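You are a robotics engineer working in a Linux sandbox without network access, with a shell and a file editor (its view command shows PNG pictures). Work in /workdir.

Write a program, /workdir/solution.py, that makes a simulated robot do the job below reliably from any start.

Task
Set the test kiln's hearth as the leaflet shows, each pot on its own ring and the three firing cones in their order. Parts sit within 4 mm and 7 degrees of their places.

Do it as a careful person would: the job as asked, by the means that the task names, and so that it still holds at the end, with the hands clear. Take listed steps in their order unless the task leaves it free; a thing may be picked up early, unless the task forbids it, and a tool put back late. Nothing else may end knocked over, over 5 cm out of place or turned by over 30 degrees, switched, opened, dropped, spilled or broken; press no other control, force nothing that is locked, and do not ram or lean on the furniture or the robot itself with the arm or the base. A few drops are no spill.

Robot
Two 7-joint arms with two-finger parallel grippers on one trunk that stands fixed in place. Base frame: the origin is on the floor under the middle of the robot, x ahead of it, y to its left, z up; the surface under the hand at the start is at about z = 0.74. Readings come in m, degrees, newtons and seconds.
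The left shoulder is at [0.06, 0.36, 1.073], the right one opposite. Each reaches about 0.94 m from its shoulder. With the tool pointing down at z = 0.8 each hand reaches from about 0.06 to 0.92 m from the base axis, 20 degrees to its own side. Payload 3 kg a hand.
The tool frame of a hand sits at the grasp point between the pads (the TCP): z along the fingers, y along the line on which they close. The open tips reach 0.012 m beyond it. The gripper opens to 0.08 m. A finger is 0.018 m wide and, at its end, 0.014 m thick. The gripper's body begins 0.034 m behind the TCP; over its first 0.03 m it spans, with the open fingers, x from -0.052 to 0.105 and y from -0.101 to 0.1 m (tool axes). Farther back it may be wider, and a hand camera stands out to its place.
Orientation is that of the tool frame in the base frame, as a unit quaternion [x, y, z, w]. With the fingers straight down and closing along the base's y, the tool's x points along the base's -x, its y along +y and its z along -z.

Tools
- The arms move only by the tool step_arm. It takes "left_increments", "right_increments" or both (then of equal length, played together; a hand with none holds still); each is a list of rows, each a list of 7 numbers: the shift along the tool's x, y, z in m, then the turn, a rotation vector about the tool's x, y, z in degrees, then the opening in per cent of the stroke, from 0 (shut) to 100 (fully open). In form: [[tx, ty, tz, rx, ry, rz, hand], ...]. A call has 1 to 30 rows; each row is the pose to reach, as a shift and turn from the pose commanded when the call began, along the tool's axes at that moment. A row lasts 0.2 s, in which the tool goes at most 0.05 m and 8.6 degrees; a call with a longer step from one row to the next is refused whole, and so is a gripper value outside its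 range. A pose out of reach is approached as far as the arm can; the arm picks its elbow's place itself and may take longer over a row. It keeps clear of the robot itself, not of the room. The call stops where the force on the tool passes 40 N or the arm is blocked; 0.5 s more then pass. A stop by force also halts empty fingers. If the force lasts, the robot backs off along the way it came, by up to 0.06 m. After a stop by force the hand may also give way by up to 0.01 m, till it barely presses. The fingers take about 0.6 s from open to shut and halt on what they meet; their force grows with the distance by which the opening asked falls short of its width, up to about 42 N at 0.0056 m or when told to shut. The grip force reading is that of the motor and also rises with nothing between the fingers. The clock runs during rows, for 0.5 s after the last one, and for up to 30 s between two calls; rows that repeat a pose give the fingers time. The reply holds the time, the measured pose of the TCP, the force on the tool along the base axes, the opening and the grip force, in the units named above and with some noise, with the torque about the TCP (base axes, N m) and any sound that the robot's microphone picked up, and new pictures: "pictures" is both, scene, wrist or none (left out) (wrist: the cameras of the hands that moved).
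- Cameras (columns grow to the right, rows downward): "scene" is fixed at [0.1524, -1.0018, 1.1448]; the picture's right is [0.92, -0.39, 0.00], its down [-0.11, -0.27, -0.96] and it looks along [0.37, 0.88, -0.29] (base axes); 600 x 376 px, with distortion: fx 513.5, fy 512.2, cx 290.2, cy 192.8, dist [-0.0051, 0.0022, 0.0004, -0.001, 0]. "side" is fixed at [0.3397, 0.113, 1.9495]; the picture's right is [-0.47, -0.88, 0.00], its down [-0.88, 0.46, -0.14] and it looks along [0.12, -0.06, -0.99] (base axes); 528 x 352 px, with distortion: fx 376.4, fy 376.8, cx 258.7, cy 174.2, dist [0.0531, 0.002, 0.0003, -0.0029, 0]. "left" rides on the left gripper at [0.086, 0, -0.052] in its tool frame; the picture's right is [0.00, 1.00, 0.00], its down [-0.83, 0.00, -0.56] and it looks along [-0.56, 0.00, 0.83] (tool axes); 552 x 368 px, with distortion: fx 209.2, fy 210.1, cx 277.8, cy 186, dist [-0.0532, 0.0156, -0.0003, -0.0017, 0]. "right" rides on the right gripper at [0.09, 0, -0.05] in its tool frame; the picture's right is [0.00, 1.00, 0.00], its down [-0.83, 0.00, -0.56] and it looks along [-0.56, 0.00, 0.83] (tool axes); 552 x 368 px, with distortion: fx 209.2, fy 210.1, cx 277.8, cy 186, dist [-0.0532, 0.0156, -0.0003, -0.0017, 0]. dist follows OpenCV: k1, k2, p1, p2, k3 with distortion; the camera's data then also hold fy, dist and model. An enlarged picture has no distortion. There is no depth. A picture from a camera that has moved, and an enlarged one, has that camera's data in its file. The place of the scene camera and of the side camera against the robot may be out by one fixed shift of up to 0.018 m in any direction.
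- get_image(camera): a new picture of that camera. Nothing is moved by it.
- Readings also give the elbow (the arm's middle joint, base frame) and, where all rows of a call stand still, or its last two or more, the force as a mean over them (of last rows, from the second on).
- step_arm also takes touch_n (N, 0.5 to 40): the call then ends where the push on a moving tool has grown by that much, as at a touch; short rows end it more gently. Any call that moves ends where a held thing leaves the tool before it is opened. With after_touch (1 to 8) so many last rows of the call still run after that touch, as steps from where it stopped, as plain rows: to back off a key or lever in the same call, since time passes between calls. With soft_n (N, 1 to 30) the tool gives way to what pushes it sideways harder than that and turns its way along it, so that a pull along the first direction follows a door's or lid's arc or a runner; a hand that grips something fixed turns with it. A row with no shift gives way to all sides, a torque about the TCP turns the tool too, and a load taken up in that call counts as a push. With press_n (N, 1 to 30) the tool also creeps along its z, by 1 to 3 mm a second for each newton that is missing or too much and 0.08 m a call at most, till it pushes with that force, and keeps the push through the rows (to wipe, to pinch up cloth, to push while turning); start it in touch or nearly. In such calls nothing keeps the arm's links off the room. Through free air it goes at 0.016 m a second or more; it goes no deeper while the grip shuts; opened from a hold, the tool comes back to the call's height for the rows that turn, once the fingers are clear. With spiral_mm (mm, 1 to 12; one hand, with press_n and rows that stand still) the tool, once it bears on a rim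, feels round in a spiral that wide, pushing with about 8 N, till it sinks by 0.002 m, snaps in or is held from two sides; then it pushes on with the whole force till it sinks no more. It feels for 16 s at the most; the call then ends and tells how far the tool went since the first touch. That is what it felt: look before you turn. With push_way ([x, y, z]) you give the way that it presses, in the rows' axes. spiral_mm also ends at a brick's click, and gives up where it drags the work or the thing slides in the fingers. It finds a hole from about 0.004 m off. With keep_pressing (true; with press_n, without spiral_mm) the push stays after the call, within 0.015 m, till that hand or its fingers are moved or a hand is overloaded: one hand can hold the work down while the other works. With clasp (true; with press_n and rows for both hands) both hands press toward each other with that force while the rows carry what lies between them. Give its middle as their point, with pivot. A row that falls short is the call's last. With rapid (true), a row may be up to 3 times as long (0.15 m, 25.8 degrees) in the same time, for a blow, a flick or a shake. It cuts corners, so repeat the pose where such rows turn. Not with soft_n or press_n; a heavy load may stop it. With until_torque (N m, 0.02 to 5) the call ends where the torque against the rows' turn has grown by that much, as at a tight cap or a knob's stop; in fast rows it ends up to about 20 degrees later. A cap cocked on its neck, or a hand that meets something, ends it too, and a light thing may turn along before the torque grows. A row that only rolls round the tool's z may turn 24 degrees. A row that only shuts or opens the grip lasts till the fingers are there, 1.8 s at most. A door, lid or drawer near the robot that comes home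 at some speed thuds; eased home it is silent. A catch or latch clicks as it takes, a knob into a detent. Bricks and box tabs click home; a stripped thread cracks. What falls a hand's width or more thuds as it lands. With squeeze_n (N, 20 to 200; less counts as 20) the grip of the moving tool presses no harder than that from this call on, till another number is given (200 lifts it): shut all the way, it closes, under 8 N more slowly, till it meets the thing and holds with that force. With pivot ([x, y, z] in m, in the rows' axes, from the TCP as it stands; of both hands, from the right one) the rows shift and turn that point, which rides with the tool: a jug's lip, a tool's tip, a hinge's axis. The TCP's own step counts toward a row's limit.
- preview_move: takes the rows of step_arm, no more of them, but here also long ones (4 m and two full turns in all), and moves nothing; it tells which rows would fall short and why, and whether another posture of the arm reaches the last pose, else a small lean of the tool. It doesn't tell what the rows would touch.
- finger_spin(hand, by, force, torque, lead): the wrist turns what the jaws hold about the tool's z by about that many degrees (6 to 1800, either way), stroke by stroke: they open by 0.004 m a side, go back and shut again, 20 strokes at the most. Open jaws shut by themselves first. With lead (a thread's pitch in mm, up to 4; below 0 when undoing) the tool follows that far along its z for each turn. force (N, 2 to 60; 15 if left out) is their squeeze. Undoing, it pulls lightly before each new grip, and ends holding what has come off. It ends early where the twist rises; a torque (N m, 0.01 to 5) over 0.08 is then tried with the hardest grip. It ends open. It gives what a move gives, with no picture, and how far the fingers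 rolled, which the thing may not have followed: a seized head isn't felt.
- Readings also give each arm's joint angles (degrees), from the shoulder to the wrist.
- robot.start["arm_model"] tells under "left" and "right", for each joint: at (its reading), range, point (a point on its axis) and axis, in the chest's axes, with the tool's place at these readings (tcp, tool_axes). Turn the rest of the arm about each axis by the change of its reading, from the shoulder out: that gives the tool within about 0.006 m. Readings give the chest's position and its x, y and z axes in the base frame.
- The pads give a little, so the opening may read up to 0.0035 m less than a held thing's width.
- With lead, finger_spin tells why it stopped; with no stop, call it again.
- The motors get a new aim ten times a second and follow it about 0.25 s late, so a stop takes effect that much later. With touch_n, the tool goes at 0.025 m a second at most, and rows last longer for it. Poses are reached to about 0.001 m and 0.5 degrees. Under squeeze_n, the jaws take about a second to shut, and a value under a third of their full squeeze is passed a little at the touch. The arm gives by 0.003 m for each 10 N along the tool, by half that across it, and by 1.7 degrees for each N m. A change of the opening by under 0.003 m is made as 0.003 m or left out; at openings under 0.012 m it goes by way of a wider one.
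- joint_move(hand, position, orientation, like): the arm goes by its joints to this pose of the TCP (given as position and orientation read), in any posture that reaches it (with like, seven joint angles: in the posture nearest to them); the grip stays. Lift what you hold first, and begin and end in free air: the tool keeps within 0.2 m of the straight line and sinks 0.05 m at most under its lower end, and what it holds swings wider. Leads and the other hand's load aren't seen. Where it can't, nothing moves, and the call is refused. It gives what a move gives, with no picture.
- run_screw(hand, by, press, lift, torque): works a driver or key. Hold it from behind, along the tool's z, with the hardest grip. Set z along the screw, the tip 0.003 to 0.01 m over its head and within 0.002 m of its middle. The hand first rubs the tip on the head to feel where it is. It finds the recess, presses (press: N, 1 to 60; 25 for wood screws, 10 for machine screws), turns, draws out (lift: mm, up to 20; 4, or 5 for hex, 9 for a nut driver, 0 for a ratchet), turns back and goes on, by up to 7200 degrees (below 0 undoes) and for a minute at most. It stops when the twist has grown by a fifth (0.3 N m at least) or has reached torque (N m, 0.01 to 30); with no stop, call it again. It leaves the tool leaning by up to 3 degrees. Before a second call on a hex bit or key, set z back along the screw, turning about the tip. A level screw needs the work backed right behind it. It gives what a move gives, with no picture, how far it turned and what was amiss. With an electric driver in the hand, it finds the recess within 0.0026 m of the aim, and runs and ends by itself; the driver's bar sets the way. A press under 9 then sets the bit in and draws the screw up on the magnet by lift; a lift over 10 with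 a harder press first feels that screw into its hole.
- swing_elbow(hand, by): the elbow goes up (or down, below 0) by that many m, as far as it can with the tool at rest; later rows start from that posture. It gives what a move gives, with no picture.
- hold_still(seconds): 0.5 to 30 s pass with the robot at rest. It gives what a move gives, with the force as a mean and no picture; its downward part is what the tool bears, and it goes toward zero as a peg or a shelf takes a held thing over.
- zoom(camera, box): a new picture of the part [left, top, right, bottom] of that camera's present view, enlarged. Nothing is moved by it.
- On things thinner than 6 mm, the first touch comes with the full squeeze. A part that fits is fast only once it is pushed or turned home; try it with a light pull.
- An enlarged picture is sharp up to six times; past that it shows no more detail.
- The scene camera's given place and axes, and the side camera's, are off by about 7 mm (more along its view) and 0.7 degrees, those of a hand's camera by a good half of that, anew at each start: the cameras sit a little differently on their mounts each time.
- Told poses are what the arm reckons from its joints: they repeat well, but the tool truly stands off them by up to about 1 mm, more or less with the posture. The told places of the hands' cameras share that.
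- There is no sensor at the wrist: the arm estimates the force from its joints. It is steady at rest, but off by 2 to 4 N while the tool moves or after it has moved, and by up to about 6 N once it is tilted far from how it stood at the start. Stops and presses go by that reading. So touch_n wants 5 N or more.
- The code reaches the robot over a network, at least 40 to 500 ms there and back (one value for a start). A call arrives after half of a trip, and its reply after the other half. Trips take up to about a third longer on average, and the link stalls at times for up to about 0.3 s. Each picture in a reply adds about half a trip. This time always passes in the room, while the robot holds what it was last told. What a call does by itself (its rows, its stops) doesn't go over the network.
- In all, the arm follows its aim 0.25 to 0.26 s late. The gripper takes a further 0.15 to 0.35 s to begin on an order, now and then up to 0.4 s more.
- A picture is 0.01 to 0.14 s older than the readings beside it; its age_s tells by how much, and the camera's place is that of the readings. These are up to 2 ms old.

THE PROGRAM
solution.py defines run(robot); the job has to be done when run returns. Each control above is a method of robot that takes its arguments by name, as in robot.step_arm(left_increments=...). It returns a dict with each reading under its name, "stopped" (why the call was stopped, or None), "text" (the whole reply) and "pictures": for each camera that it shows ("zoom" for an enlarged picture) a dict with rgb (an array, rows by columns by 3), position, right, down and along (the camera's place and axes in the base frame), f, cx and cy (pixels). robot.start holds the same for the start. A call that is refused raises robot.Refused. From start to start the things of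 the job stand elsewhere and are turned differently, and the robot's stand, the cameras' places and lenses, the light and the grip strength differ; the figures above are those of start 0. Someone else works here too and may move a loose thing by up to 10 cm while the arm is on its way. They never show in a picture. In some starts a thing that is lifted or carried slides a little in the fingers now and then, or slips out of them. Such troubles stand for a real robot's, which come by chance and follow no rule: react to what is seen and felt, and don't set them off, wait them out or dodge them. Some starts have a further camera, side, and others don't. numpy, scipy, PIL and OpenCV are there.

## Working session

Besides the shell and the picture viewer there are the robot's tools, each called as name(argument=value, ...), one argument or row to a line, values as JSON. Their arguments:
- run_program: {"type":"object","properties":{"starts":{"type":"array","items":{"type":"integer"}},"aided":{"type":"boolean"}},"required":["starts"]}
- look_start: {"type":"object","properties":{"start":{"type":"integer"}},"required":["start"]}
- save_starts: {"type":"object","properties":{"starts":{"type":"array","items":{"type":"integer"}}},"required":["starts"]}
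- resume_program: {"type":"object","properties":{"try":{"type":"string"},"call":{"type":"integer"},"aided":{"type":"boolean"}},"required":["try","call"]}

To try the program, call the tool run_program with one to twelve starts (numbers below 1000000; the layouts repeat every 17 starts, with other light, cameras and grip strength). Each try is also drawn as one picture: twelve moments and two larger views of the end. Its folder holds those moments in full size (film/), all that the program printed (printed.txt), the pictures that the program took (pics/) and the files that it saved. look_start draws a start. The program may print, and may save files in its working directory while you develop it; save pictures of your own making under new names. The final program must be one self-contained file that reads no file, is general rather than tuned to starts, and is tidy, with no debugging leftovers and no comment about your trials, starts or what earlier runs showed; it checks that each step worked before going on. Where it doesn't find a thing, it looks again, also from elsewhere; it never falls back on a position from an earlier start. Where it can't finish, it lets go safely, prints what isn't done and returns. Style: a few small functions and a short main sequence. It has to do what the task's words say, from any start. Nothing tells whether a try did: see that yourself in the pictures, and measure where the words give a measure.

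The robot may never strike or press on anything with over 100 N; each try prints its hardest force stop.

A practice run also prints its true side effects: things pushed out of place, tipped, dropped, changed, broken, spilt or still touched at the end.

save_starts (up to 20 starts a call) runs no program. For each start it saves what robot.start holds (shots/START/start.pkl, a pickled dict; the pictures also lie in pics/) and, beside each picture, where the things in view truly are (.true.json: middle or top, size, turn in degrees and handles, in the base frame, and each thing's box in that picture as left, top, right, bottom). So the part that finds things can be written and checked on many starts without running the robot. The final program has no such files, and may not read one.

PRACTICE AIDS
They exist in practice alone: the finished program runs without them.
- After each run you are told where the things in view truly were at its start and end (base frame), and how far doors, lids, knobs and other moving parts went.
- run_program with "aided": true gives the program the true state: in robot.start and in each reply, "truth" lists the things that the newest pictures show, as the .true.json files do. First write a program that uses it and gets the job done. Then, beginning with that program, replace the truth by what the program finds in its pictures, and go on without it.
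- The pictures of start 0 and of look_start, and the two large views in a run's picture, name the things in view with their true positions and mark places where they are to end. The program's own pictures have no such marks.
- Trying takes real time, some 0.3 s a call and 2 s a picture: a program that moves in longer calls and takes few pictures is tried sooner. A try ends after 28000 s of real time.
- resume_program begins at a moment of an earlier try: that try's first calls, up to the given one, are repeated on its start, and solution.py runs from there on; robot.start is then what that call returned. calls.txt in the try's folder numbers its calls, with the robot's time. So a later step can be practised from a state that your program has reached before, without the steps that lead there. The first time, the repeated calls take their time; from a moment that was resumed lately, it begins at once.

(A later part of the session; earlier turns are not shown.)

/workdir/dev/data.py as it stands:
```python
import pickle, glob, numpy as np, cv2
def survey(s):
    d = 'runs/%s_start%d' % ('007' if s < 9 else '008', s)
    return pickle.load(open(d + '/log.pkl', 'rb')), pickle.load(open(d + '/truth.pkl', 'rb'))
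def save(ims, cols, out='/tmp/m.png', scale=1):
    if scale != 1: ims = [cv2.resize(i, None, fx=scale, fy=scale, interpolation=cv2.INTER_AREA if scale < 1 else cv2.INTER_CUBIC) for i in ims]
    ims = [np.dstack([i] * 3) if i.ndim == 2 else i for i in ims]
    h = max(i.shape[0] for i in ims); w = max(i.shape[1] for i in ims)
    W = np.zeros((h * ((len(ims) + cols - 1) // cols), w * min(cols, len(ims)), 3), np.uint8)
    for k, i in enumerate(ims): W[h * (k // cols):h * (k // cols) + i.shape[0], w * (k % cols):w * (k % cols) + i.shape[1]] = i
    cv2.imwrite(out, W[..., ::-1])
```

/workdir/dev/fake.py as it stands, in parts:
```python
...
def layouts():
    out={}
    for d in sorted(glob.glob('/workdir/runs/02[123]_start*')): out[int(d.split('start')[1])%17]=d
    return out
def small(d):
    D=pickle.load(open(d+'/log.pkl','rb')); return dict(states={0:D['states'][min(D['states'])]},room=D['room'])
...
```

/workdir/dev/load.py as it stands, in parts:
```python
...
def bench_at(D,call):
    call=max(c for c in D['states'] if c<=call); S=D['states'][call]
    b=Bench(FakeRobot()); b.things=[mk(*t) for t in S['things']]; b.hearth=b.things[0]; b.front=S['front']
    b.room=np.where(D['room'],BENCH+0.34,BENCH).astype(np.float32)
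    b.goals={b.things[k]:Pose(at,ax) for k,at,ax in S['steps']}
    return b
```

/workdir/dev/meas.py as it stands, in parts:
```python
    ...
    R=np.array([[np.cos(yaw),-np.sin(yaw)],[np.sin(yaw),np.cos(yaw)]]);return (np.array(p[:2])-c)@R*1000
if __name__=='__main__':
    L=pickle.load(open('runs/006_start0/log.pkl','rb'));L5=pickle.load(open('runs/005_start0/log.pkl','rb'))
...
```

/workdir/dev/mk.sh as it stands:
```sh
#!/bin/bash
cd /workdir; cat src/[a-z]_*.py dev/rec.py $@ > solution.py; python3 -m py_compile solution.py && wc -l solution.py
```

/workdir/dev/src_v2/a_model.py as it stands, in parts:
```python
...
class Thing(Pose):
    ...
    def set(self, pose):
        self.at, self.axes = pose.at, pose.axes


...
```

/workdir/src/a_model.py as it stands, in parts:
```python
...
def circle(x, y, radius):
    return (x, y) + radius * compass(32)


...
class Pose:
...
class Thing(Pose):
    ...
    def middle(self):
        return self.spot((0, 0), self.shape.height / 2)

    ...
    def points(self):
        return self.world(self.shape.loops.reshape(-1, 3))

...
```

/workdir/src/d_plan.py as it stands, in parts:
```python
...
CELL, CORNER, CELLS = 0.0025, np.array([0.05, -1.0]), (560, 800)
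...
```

```bash
cd /workdir/dev && cat rec.py rig2.py sum.py load.py
```

```text
# ---- dev instrumentation
import pickle, time, traceback, os
LOG = []; TRUTH = {}; OUT = open('trace.txt', 'w'); CALLS = [0]; JOINTS = open('joints.txt', 'w')
def note(*a):
    print(CALLS[0], *a, file=OUT, flush=True)
def r1(x): return np.round(np.array(x) * 1000, 1).tolist()
class Spy:
    def __init__(s, r): s.r = r; s.start = r.start; s.Refused = r.Refused
    def __getattr__(s, n):
        def f(**kw):
            CALLS[0] += 1
            out = getattr(s.r, n)(**kw)
            if out.get('truth'): TRUTH['now'] = out['truth']
            if n == 'preview_move' and 'short' in out['text']: note('   preview:', out['text'][:200])
            if n == 'step_arm':
                h = 'left' if 'left_increments' in kw else 'right'
                if out['stopped']: note('   STOP', out['stopped'][:90], out[h + '_position'], out[h + '_force'], out[h + '_opening'])
                snd = {k: v for k, v in out.items() if 'sound' in k or 'hear' in k}
                if snd: note('   SOUND', snd)
                print(CALLS[0], h, out[h + '_position'], [round(a) for a in out[h + '_joint angles']], out[h + '_elbow'], out[h + '_force'], out[h + '_opening'], file=JOINTS, flush=True)
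                TRUTH['elbow'] = max(TRUTH.get('elbow', 0), out['left_elbow'][1])
            return out
        return f
def true_of(thing):
    key = {'three-ring shelf': 'three', 'top shelf': 'top kiln', 'tall prop': 'tall', 'short prop': 'short', 'jar': 'brown', 'lid': 'salt jar lid', 'cone holder': 'cone plaque'}.get(thing.name, thing.name.split()[0])
    c = [t for t in TRUTH.get('now', []) if t['name'].startswith(key) and thing.name.split()[-1].replace('holder', 'plaque') in t['name']]
    return min(c, key=lambda t: np.linalg.norm(t['centre'] - thing.middle)) if c else None
_look = Arm.look
def _logged(self, at=None, radius=None):
    v = _look(self, at, radius)
    LOG.append(dict(call=CALLS[0], hand=self.side, pose=(self.pose.at, self.pose.axes), opening=self.opening, pic=v.picture, truth=TRUTH.get('now')))
    return v
Arm.look = _logged
_fit = fit
def fit(thing, views, play, known=(), frame=None):
    before = thing.moved(thing); share = _fit(thing, views, play, known, frame)
    if len(views) == 1 and LOG and views[0].picture is LOG[-1]['pic'] and 'dist' not in views[0].picture and thing.name != 'hearth':
        LOG[-1].setdefault('fits', []).append(dict(name=thing.name, before=(before.at, before.axes), after=(thing.at, thing.axes), play=play, share=share, frame=frame and (frame.at, frame.axes), known=[(t.name, t.at, t.axes) for t in known]))
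        t = true_of(thing)
        note('  fit', thing.name, 'held' if play[2] else '', 'share %.2f' % share, 'moved', r1(thing.at - before.at), 'tilt %.1f' % np.degrees(np.arccos(min(1, thing.axes[2, 2]))), 'dyaw %.1f' % wrap(thing.yaw - before.yaw), 'z %.4f' % thing.at[2],
             ('err', r1(thing.middle - t['centre']), t['tilt'], round(wrap(thing.yaw - t['yaw'], 90)) if thing.shape.period else '') if t else '')
    return share
_move = Arm.go
def _moved(self, *stops, **kw):
    _move(self, *stops, **kw); st = self.reading['stopped']
    e = self.pose.at - stops[-1].at; a = np.degrees(Rotation.from_matrix(self.pose.axes.T @ stops[-1].axes).magnitude())
    if not st and (np.linalg.norm(e) > 0.0045 or a > 1.5): note('   OFF', self.side, r1(e), round(a, 1), 'at', np.round(stops[-1].at, 3), 'stretch %.3f' % self.stretch(stops[-1]), self.reading[self.side + '_joint angles'])
Arm.go = _moved
_grip = Arm.set_grip
def _gripped(self, opening, **kw):
    _grip(self, opening, **kw)
    if opening == 0: note('  shut', self.opening, self.reading[self.side + '_finger_force'], self.reading[self.side + '_force'])
Arm.set_grip = _gripped
_settle = Arm.settle
def _settled(self, pose, within):
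    c = CALLS[0]; _settle(self, pose, within); note('  settle', CALLS[0] - c, r1(self.pose.at - pose.at))
Arm.settle = _settled
def _wrap(name, text, after=None):
    f = getattr(Bench, name, None) or globals()[name]
    def g(self, *a, **k):
        note(name, text(self, *a))
        try: r = f(self, *a, **k)
        except Trouble as e:
            note('  !!', type(e).__name__, e); raise
        if after: note('  ->', name, after(self, r, *a))
        return r
    if hasattr(Bench, name): setattr(Bench, name, g)
    else: globals()[name] = g
def _state(b):
    return dict(things=[(t.name, t.at, t.axes) for t in b.things], mounts={a.side: a.lens.mount.copy() for a in b.arms}, steps=[(b.things.index(t), g.at, g.axes) for t, g in b.goals.items()], front=b.front)
STATES = {}
def _start(b, t, g, *a):
    STATES[CALLS[0]] = _state(b); return '%s %s -> %s' % (t.name, np.round(t.at, 3), r1(g.at - b.hearth.at))
def _found(b, r, t):
    tr = true_of(t); return '%s middle %s tilt %.0f' % (t.name, np.round(t.middle, 3), np.degrees(np.arccos(min(1, t.axes[2, 2])))) + (' err %s tilt %s' % (r1(t.middle - tr['centre']), tr['tilt']) if tr else '')
_wrap('bring', _start)
_wrap('take', lambda b, p, t: '%s cost %.1f tips %d pick %s place %s' % (p.arm.side, p.cost, 1000 * p.grip.tips, np.round(p.arm.unwound(t @ p.pick)[3:]), np.round(np.degrees(np.arctan2(-p.place.axes[1, 0], -p.place.axes[0, 0])))))
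_wrap('take_shelf', lambda b, p, t, *a: '%s cost %.1f hold %s %s' % (p.arm.side, p.cost, r1(p.hold.at), np.round(p.hold.axes[:, 2], 2)))
_wrap('look_for', lambda b, t: t.name, _found); _wrap('free_spots', lambda b, t, *a: t.name, lambda b, r, *a: '%s tilt %.0f' % (np.round(r[0].at, 3), np.degrees(np.arccos(min(1, r[0].axes[2, 2]))))); _wrap('inspect', lambda b, p: ''); _wrap('clear_around', lambda b, t: t.name)
_init = Bench.__init__
def _inited(self, robot):
    _init(self, robot); TRUTH['bench'] = self
Bench.__init__ = _inited
_run = run
def run(robot):
    t0 = time.time()
    try: _run(Spy(robot))
    except Exception: print(traceback.format_exc()[-900:])
    b = TRUTH['bench']
    note('end', 'elbow y', TRUTH.get('elbow'), 'hearth', b.hearth.at, 'cpu', round(time.process_time()), 'real', round(time.time() - t0))
    pickle.dump(dict(log=LOG, mounts={a.side: a.lens.mount for a in b.arms}, hearth=(b.hearth.at, b.hearth.axes), states=STATES, room=np.asarray(b.room) > 0.9), open('log.pkl', 'wb'))

# ---- dev rig: drop parts on purpose so that the recovery is practised
DROPPED = set(); RNG = np.random.default_rng(DROP_SEED if 'DROP_SEED' in globals() else 1)
_put = put
def put(bench, plan, goal):
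    arm, thing = plan.arm, plan.arm.load
    if thing not in DROPPED and thing.shape in DROP_SHAPES and RNG.random() < DROP_SHARE:
        DROPPED.add(thing); relief = bench.relief(thing)
        for _ in range(60):
            tilt = RNG.choice([-1, 1]) * RNG.uniform(*DROP_TILT)
            pose = (arm.pose + RNG.uniform(0.04, 0.075) * UP) @ turned('y', tilt)
            load = thing.moved(pose @ arm.pose.inverse() @ thing)
            if relief.cost(arm, pose, plan.grip.width + 0.012) < 8 and relief.depth(surface(load), 0.003) < -0.005 and arm.can_reach(pose):
                bench.travel(arm, pose); note('RIG drop', thing.name, round(tilt)); arm.set_grip(min(plan.grip.width + 0.02, 0.08))
                raise Lost(thing, 'was dropped by the rig')
    return _put(bench, plan, goal)
import sys,glob,re
# short digest of traces: only what is unusual
for d in sorted(glob.glob('/workdir/runs/%s_start*'%sys.argv[1]),key=lambda d:int(d.split('start')[1])):
    print('==',d.split('/')[-1],open(d+'/printed.txt').read().strip().replace('\n',' | ')[:600])
    cur=''
    for l in open(d+'/trace.txt'):
        l=l.strip(); w=l.split()
        if w[1] in('bring',): cur=l[:34]
        show=any(k in l for k in ('!!','OFF','SOUND','free_spot','clear_around','look_for','RIG',' end ')) or ('STOP' in l)
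        m=re.search(r'share ([\d.]+) moved \[(.*?)\] tilt ([\d.]+) dyaw ([-\d.]+)',l)
        if m:
            mv=max(abs(float(x)) for x in m.group(2).split(','))
            show=float(m.group(1))<0.78 or mv>3 or (float(m.group(3))>2.5 and 'shelf' not in l) or abs(float(m.group(4)))>4
            e=re.search(r"'err', \[(.*?)\]",l)
            if e and max(abs(float(x)) for x in e.group(1).split(','))>2.2: show=True
        m=re.search(r'cost ([\d.]+)',l)
        if m and float(m.group(1))>8: show=True
        if show: print('  ',re.sub(r'\s+',' ',l).replace('stopped in row','row').replace('the force on the tool changed by as much as was asked; the','touch')[:175])
import sys, glob, pickle
sys.path.insert(0, '/workdir/dev')
from data import *
for _f in sorted(glob.glob('/workdir/src/[a-y]_*.py')):
    exec(compile(open(_f).read(), _f, 'exec'), globals())
np.set_printoptions(suppress=True, precision=4, linewidth=170)
def box_(x0,x1,y0,y1,z0,z1): return np.array(list(itertools.product((x0,x1),(y0,y1),(z0,z1))))*MM
def hand_solids(w):
    h=w/2/MM; out=[]
    for s in (1,-1):
        out.append(np.r_[box_(-12,12,s*(h-3),s*(h+16),-8,15),box_(-14,14,s*h,s*(h+29),-36,-30)])
    out.append(box_(-36,36,-104,104,-40,-31))
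    return out
def views_of(L,mounts,tag=None,w=0.08):
    return [View(l['pic'],mounts[l['hand']],[l['pose'][0]+s@l['pose'][1].T for s in hand_solids(l.get('opening',w))]) for l in L if tag is None or l['tag']==tag]
def draw(view,things,mask=False,scale=1):
    im=view.picture['rgb'].copy()
    if mask: im=(im*(0.6+0.4*view.clear()[...,None])).astype(np.uint8)
    if scale!=1: im=cv2.resize(im,None,fx=scale,fy=scale,interpolation=cv2.INTER_CUBIC)
    for t in things:
        p,n,_=features(t,view)
        for u in (view.project(t.world(p))+0.5)*scale-0.5:
            if abs(u).max()<5000: cv2.circle(im,(int(u[0]*16),int(u[1]*16)),10,(0,255,255),-1,cv2.LINE_AA,4)
    return im[::-1,::-1]
class FakeArm:
    def __init__(s, side): s.side=side; s.mount=np.zeros(9)
def latest(s, lo=13):
    return sorted(d for d in glob.glob('/workdir/runs/*_start%d'%s) if int(d.split('/')[-1][:3])>=lo)[-1]
def loadrun(d):
    D=pickle.load(open(d+'/log.pkl','rb'))
    for h in ('left','right'):
        for v in mkviews([l for l in D['log'] if l['hand']==h][:1],D['mounts']): v.like('bench')
    return D
def mkviews(L,M):
    if 'lens' not in M:
        M['lens']={h:Lens(M[h]) for h in ('left','right')}
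    return [View(l['pic'],M['lens'][l['hand']],[l['pose'][0]+s@l['pose'][1].T for s in hand_outline(l['opening'])]) for l in L]
def from_truth(T):
    out=[]
    for o in T:
        n=o['name']
        sh,col=(TALL_PROP,'tan') if 'tall' in n else (SHORT_PROP,'brown') if 'short' in n else (BOTTLE,n.split()[0]) if 'bottle' in n else (CUP,n.split()[0]) if 'cup' in n else (MIDDLE_SHELF,'white') if 'three' in n else (TOP_SHELF,'white') if 'top' in n else (LID,'brown') if 'lid' in n else (JAR,'brown')
        out.append(Thing(np.array([*o['centre'][:2],o['foot_top_z'][0]]),turn('z',o['yaw']+(90 if 'shelf' in n else 0)),n,sh,col))
    return out
KINDS={'hearth':(HEARTH,'brick'),'three-ring shelf':(MIDDLE_SHELF,'white'),'top shelf':(TOP_SHELF,'white'),'short prop':(SHORT_PROP,'brown'),'tall prop':(TALL_PROP,'tan'),'jar':(JAR,'brown'),'lid':(LID,'brown'),'rack':(RACK,'tan'),'holder':(HOLDER,'brick')}
def world_of(s):
    out=[]
    for n,at,ax in pickle.load(open('/workdir/dev/worlds/world%d.pkl'%s,'rb')):
        sh,c=KINDS.get(n) or ({'cup':CUP,'bottle':BOTTLE}[n.split()[1]],n.split()[0])
        out.append(Thing(at,ax,n,sh,c))
    return out
def kind(n):
    if n=='cone holder': return HOLDER,'brick'
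    if n=='stand': return STAND,''
    return KINDS.get(n) or ({'cup':CUP,'bottle':BOTTLE,'cone':CONE}[n.split()[1]],n.split()[0])
def mk(n,at,ax): return Thing(np.array(at),np.array(ax),n,*kind(n))
def showcalls(D,calls,out='/tmp/m.png',cols=3,which='after',scale=1,over=True):
    ims=[]
    for l in D['log']:
        if l['call'] in calls:
            v=mkviews([l],D['mounts'])[0]
            im=np.ascontiguousarray(draw(v,[mk(f['name'],*f[which]) for f in l.get('fits',[])] if over else [],mask=over,scale=scale))
            cv2.putText(im,str(l['call']),(4,16),0,0.55,(255,255,0),1); ims.append(im)
    h=max(i.shape[0] for i in ims); w=max(i.shape[1] for i in ims)
    W=np.zeros((h*((len(ims)+cols-1)//cols),w*min(cols,len(ims)),3),np.uint8)
    for k,i in enumerate(ims): W[h*(k//cols):h*(k//cols)+i.shape[0],w*(k%cols):w*(k%cols)+i.shape[1]]=i
    cv2.imwrite(out,W[...,::-1])
class FakeRobot:
    class Refused(Exception): pass
    def __init__(s): s.start=pickle.load(open('/workdir/shots/0/start.pkl','rb'))
def bench_at(D,call):
    call=max(c for c in D['states'] if c<=call); S=D['states'][call]
    b=Bench(FakeRobot()); b.things=[mk(*t) for t in S['things']]; b.hearth=b.things[0]; b.front=S['front']
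    b.room=np.where(D['room'],BENCH+0.34,BENCH).astype(np.float32)
    b.goals={b.things[k]:Pose(at,ax) for k,at,ax in S['steps']}
    return b
```

```bash
cd /workdir/dev && cat > t12.py <<'E'
from fake import *
L={k:small(d) for k,d in layouts().items()}
def plot(b,t,extra=None,size=0.22,px=330):
    im=np.full((px,px,3),200,np.uint8); c=t.middle[:2]
    f=lambda P:(px/2-(P[:,:2]-c)[:,::-1]*px/2/size).round().astype(np.int32)
    g=c+(px/2-np.dstack(np.indices((px,px))))*size/(px/2)
    ij=np.clip(np.rint((g-CORNER)/CELL),0,np.array(CELLS)-1).astype(int)
    im[b.room[ij[...,0],ij[...,1]]>0.9]=(90,90,90); im[g[...,0]<b.front]=(255,255,255)
    for o in sorted(b.things,key=lambda o:o.points[:,2].max()):
        h=cv2.convexHull(f(o.points))
        if o.shelf: cv2.polylines(im,[h],True,(255,0,0),1)
        else: cv2.fillConvexPoly(im,h,(0,0,255) if o is t else (120,160,190) if o.shape.flat else (60,120,60)); cv2.polylines(im,[h],True,(0,0,0),1)
    if extra is not None:
        for p in f(extra): cv2.circle(im,tuple(p),1,(255,0,255),-1)
    return im
def case(s):
    k,i,at,ax=pickle.load(open('/tmp/fail_%s.pkl'%s,'rb')); b=bench_at(L[k],0); parts=list(b.goals); t=parts[i]
    for e in parts[:i]: e.set(b.goals[e])
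    t.set(Pose(at,ax)); return b,t
if __name__=='__main__':
    ims=[]
    for s in sys.argv[1:]:
        b,t=case(s); im=plot(b,t); cv2.putText(im,s+' '+t.name,(4,14),0,0.45,(0,0,0),1); cv2.rectangle(im,(0,0),(329,329),(0,0,0)); ims.append(im)
    while len(ims)%5: ims.append(ims[0]*0)
    cv2.imwrite('/tmp/m.png',np.vstack([np.hstack(ims[i:i+5]) for i in range(0,len(ims),5)]))
E
python3 t12.py 1_2 1_12 1_14 1_18 2_10 2_14 2_15 2_21 2_23 2_24 2_26
```

```text
(no output)
```

View /tmp/m.png

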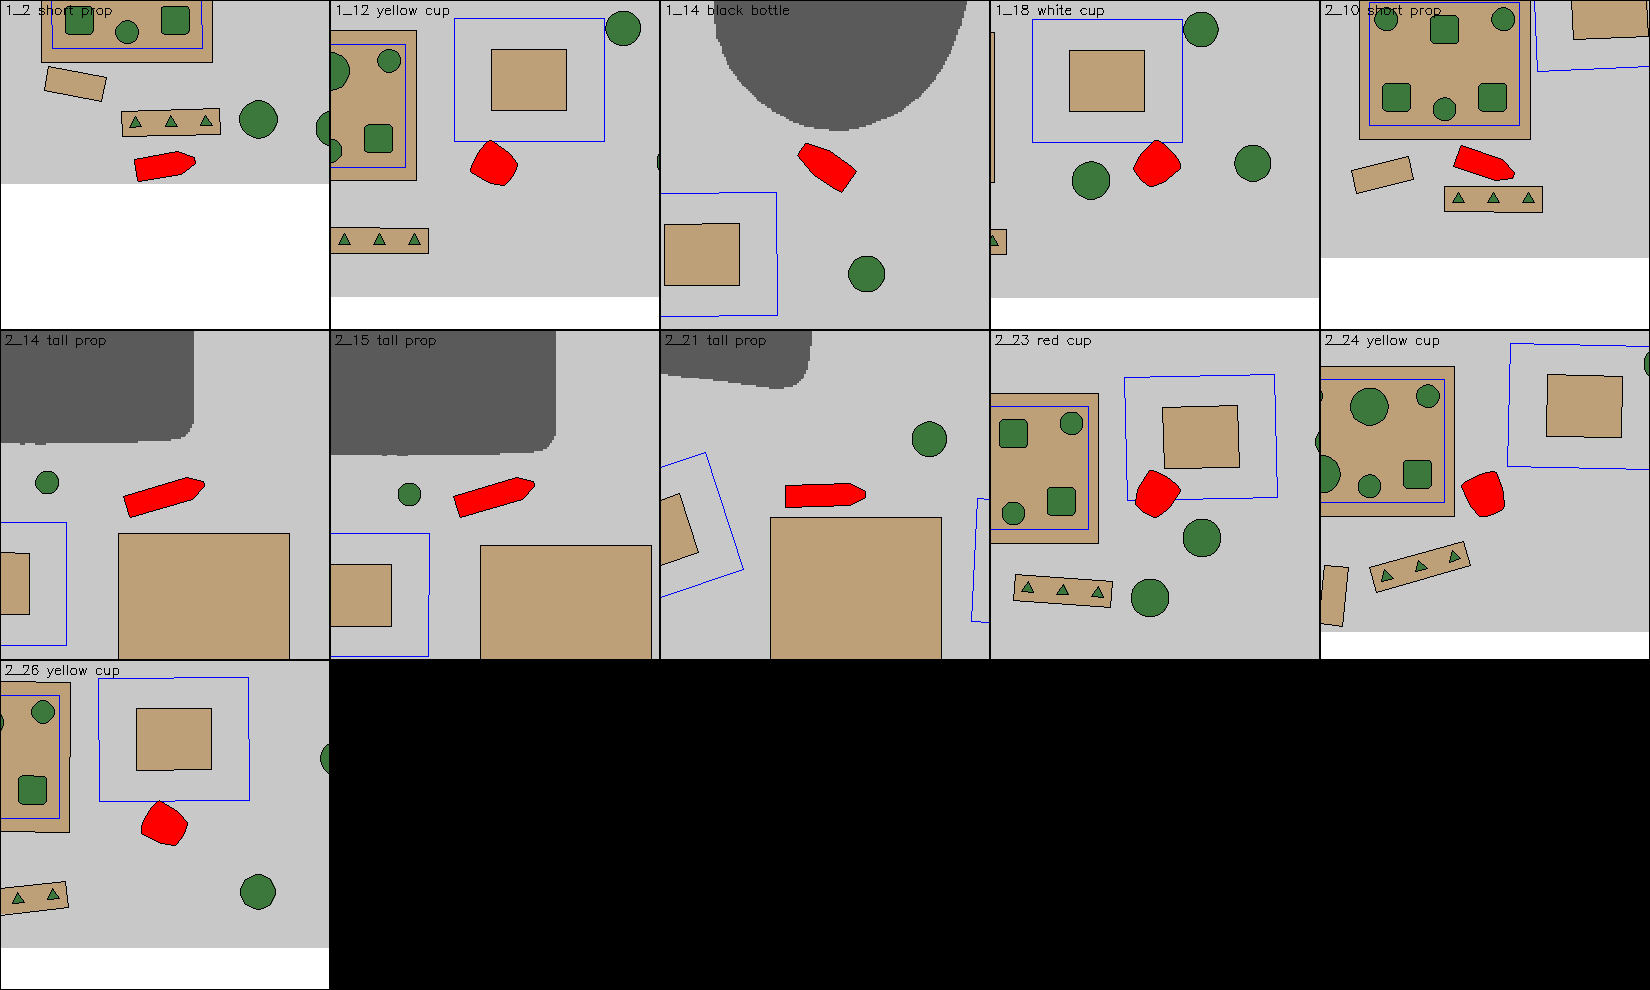

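```bash
cd /workdir && rm -rf dev/src_v3 && cp -r src dev/src_v3 && sh dev/mk.sh && df -h /workdir | tail -1 && du -sh runs
```

```text
1542 solution.py
/dev/vda        252G  6.0G   76G   8% /
4.4G	runs
```

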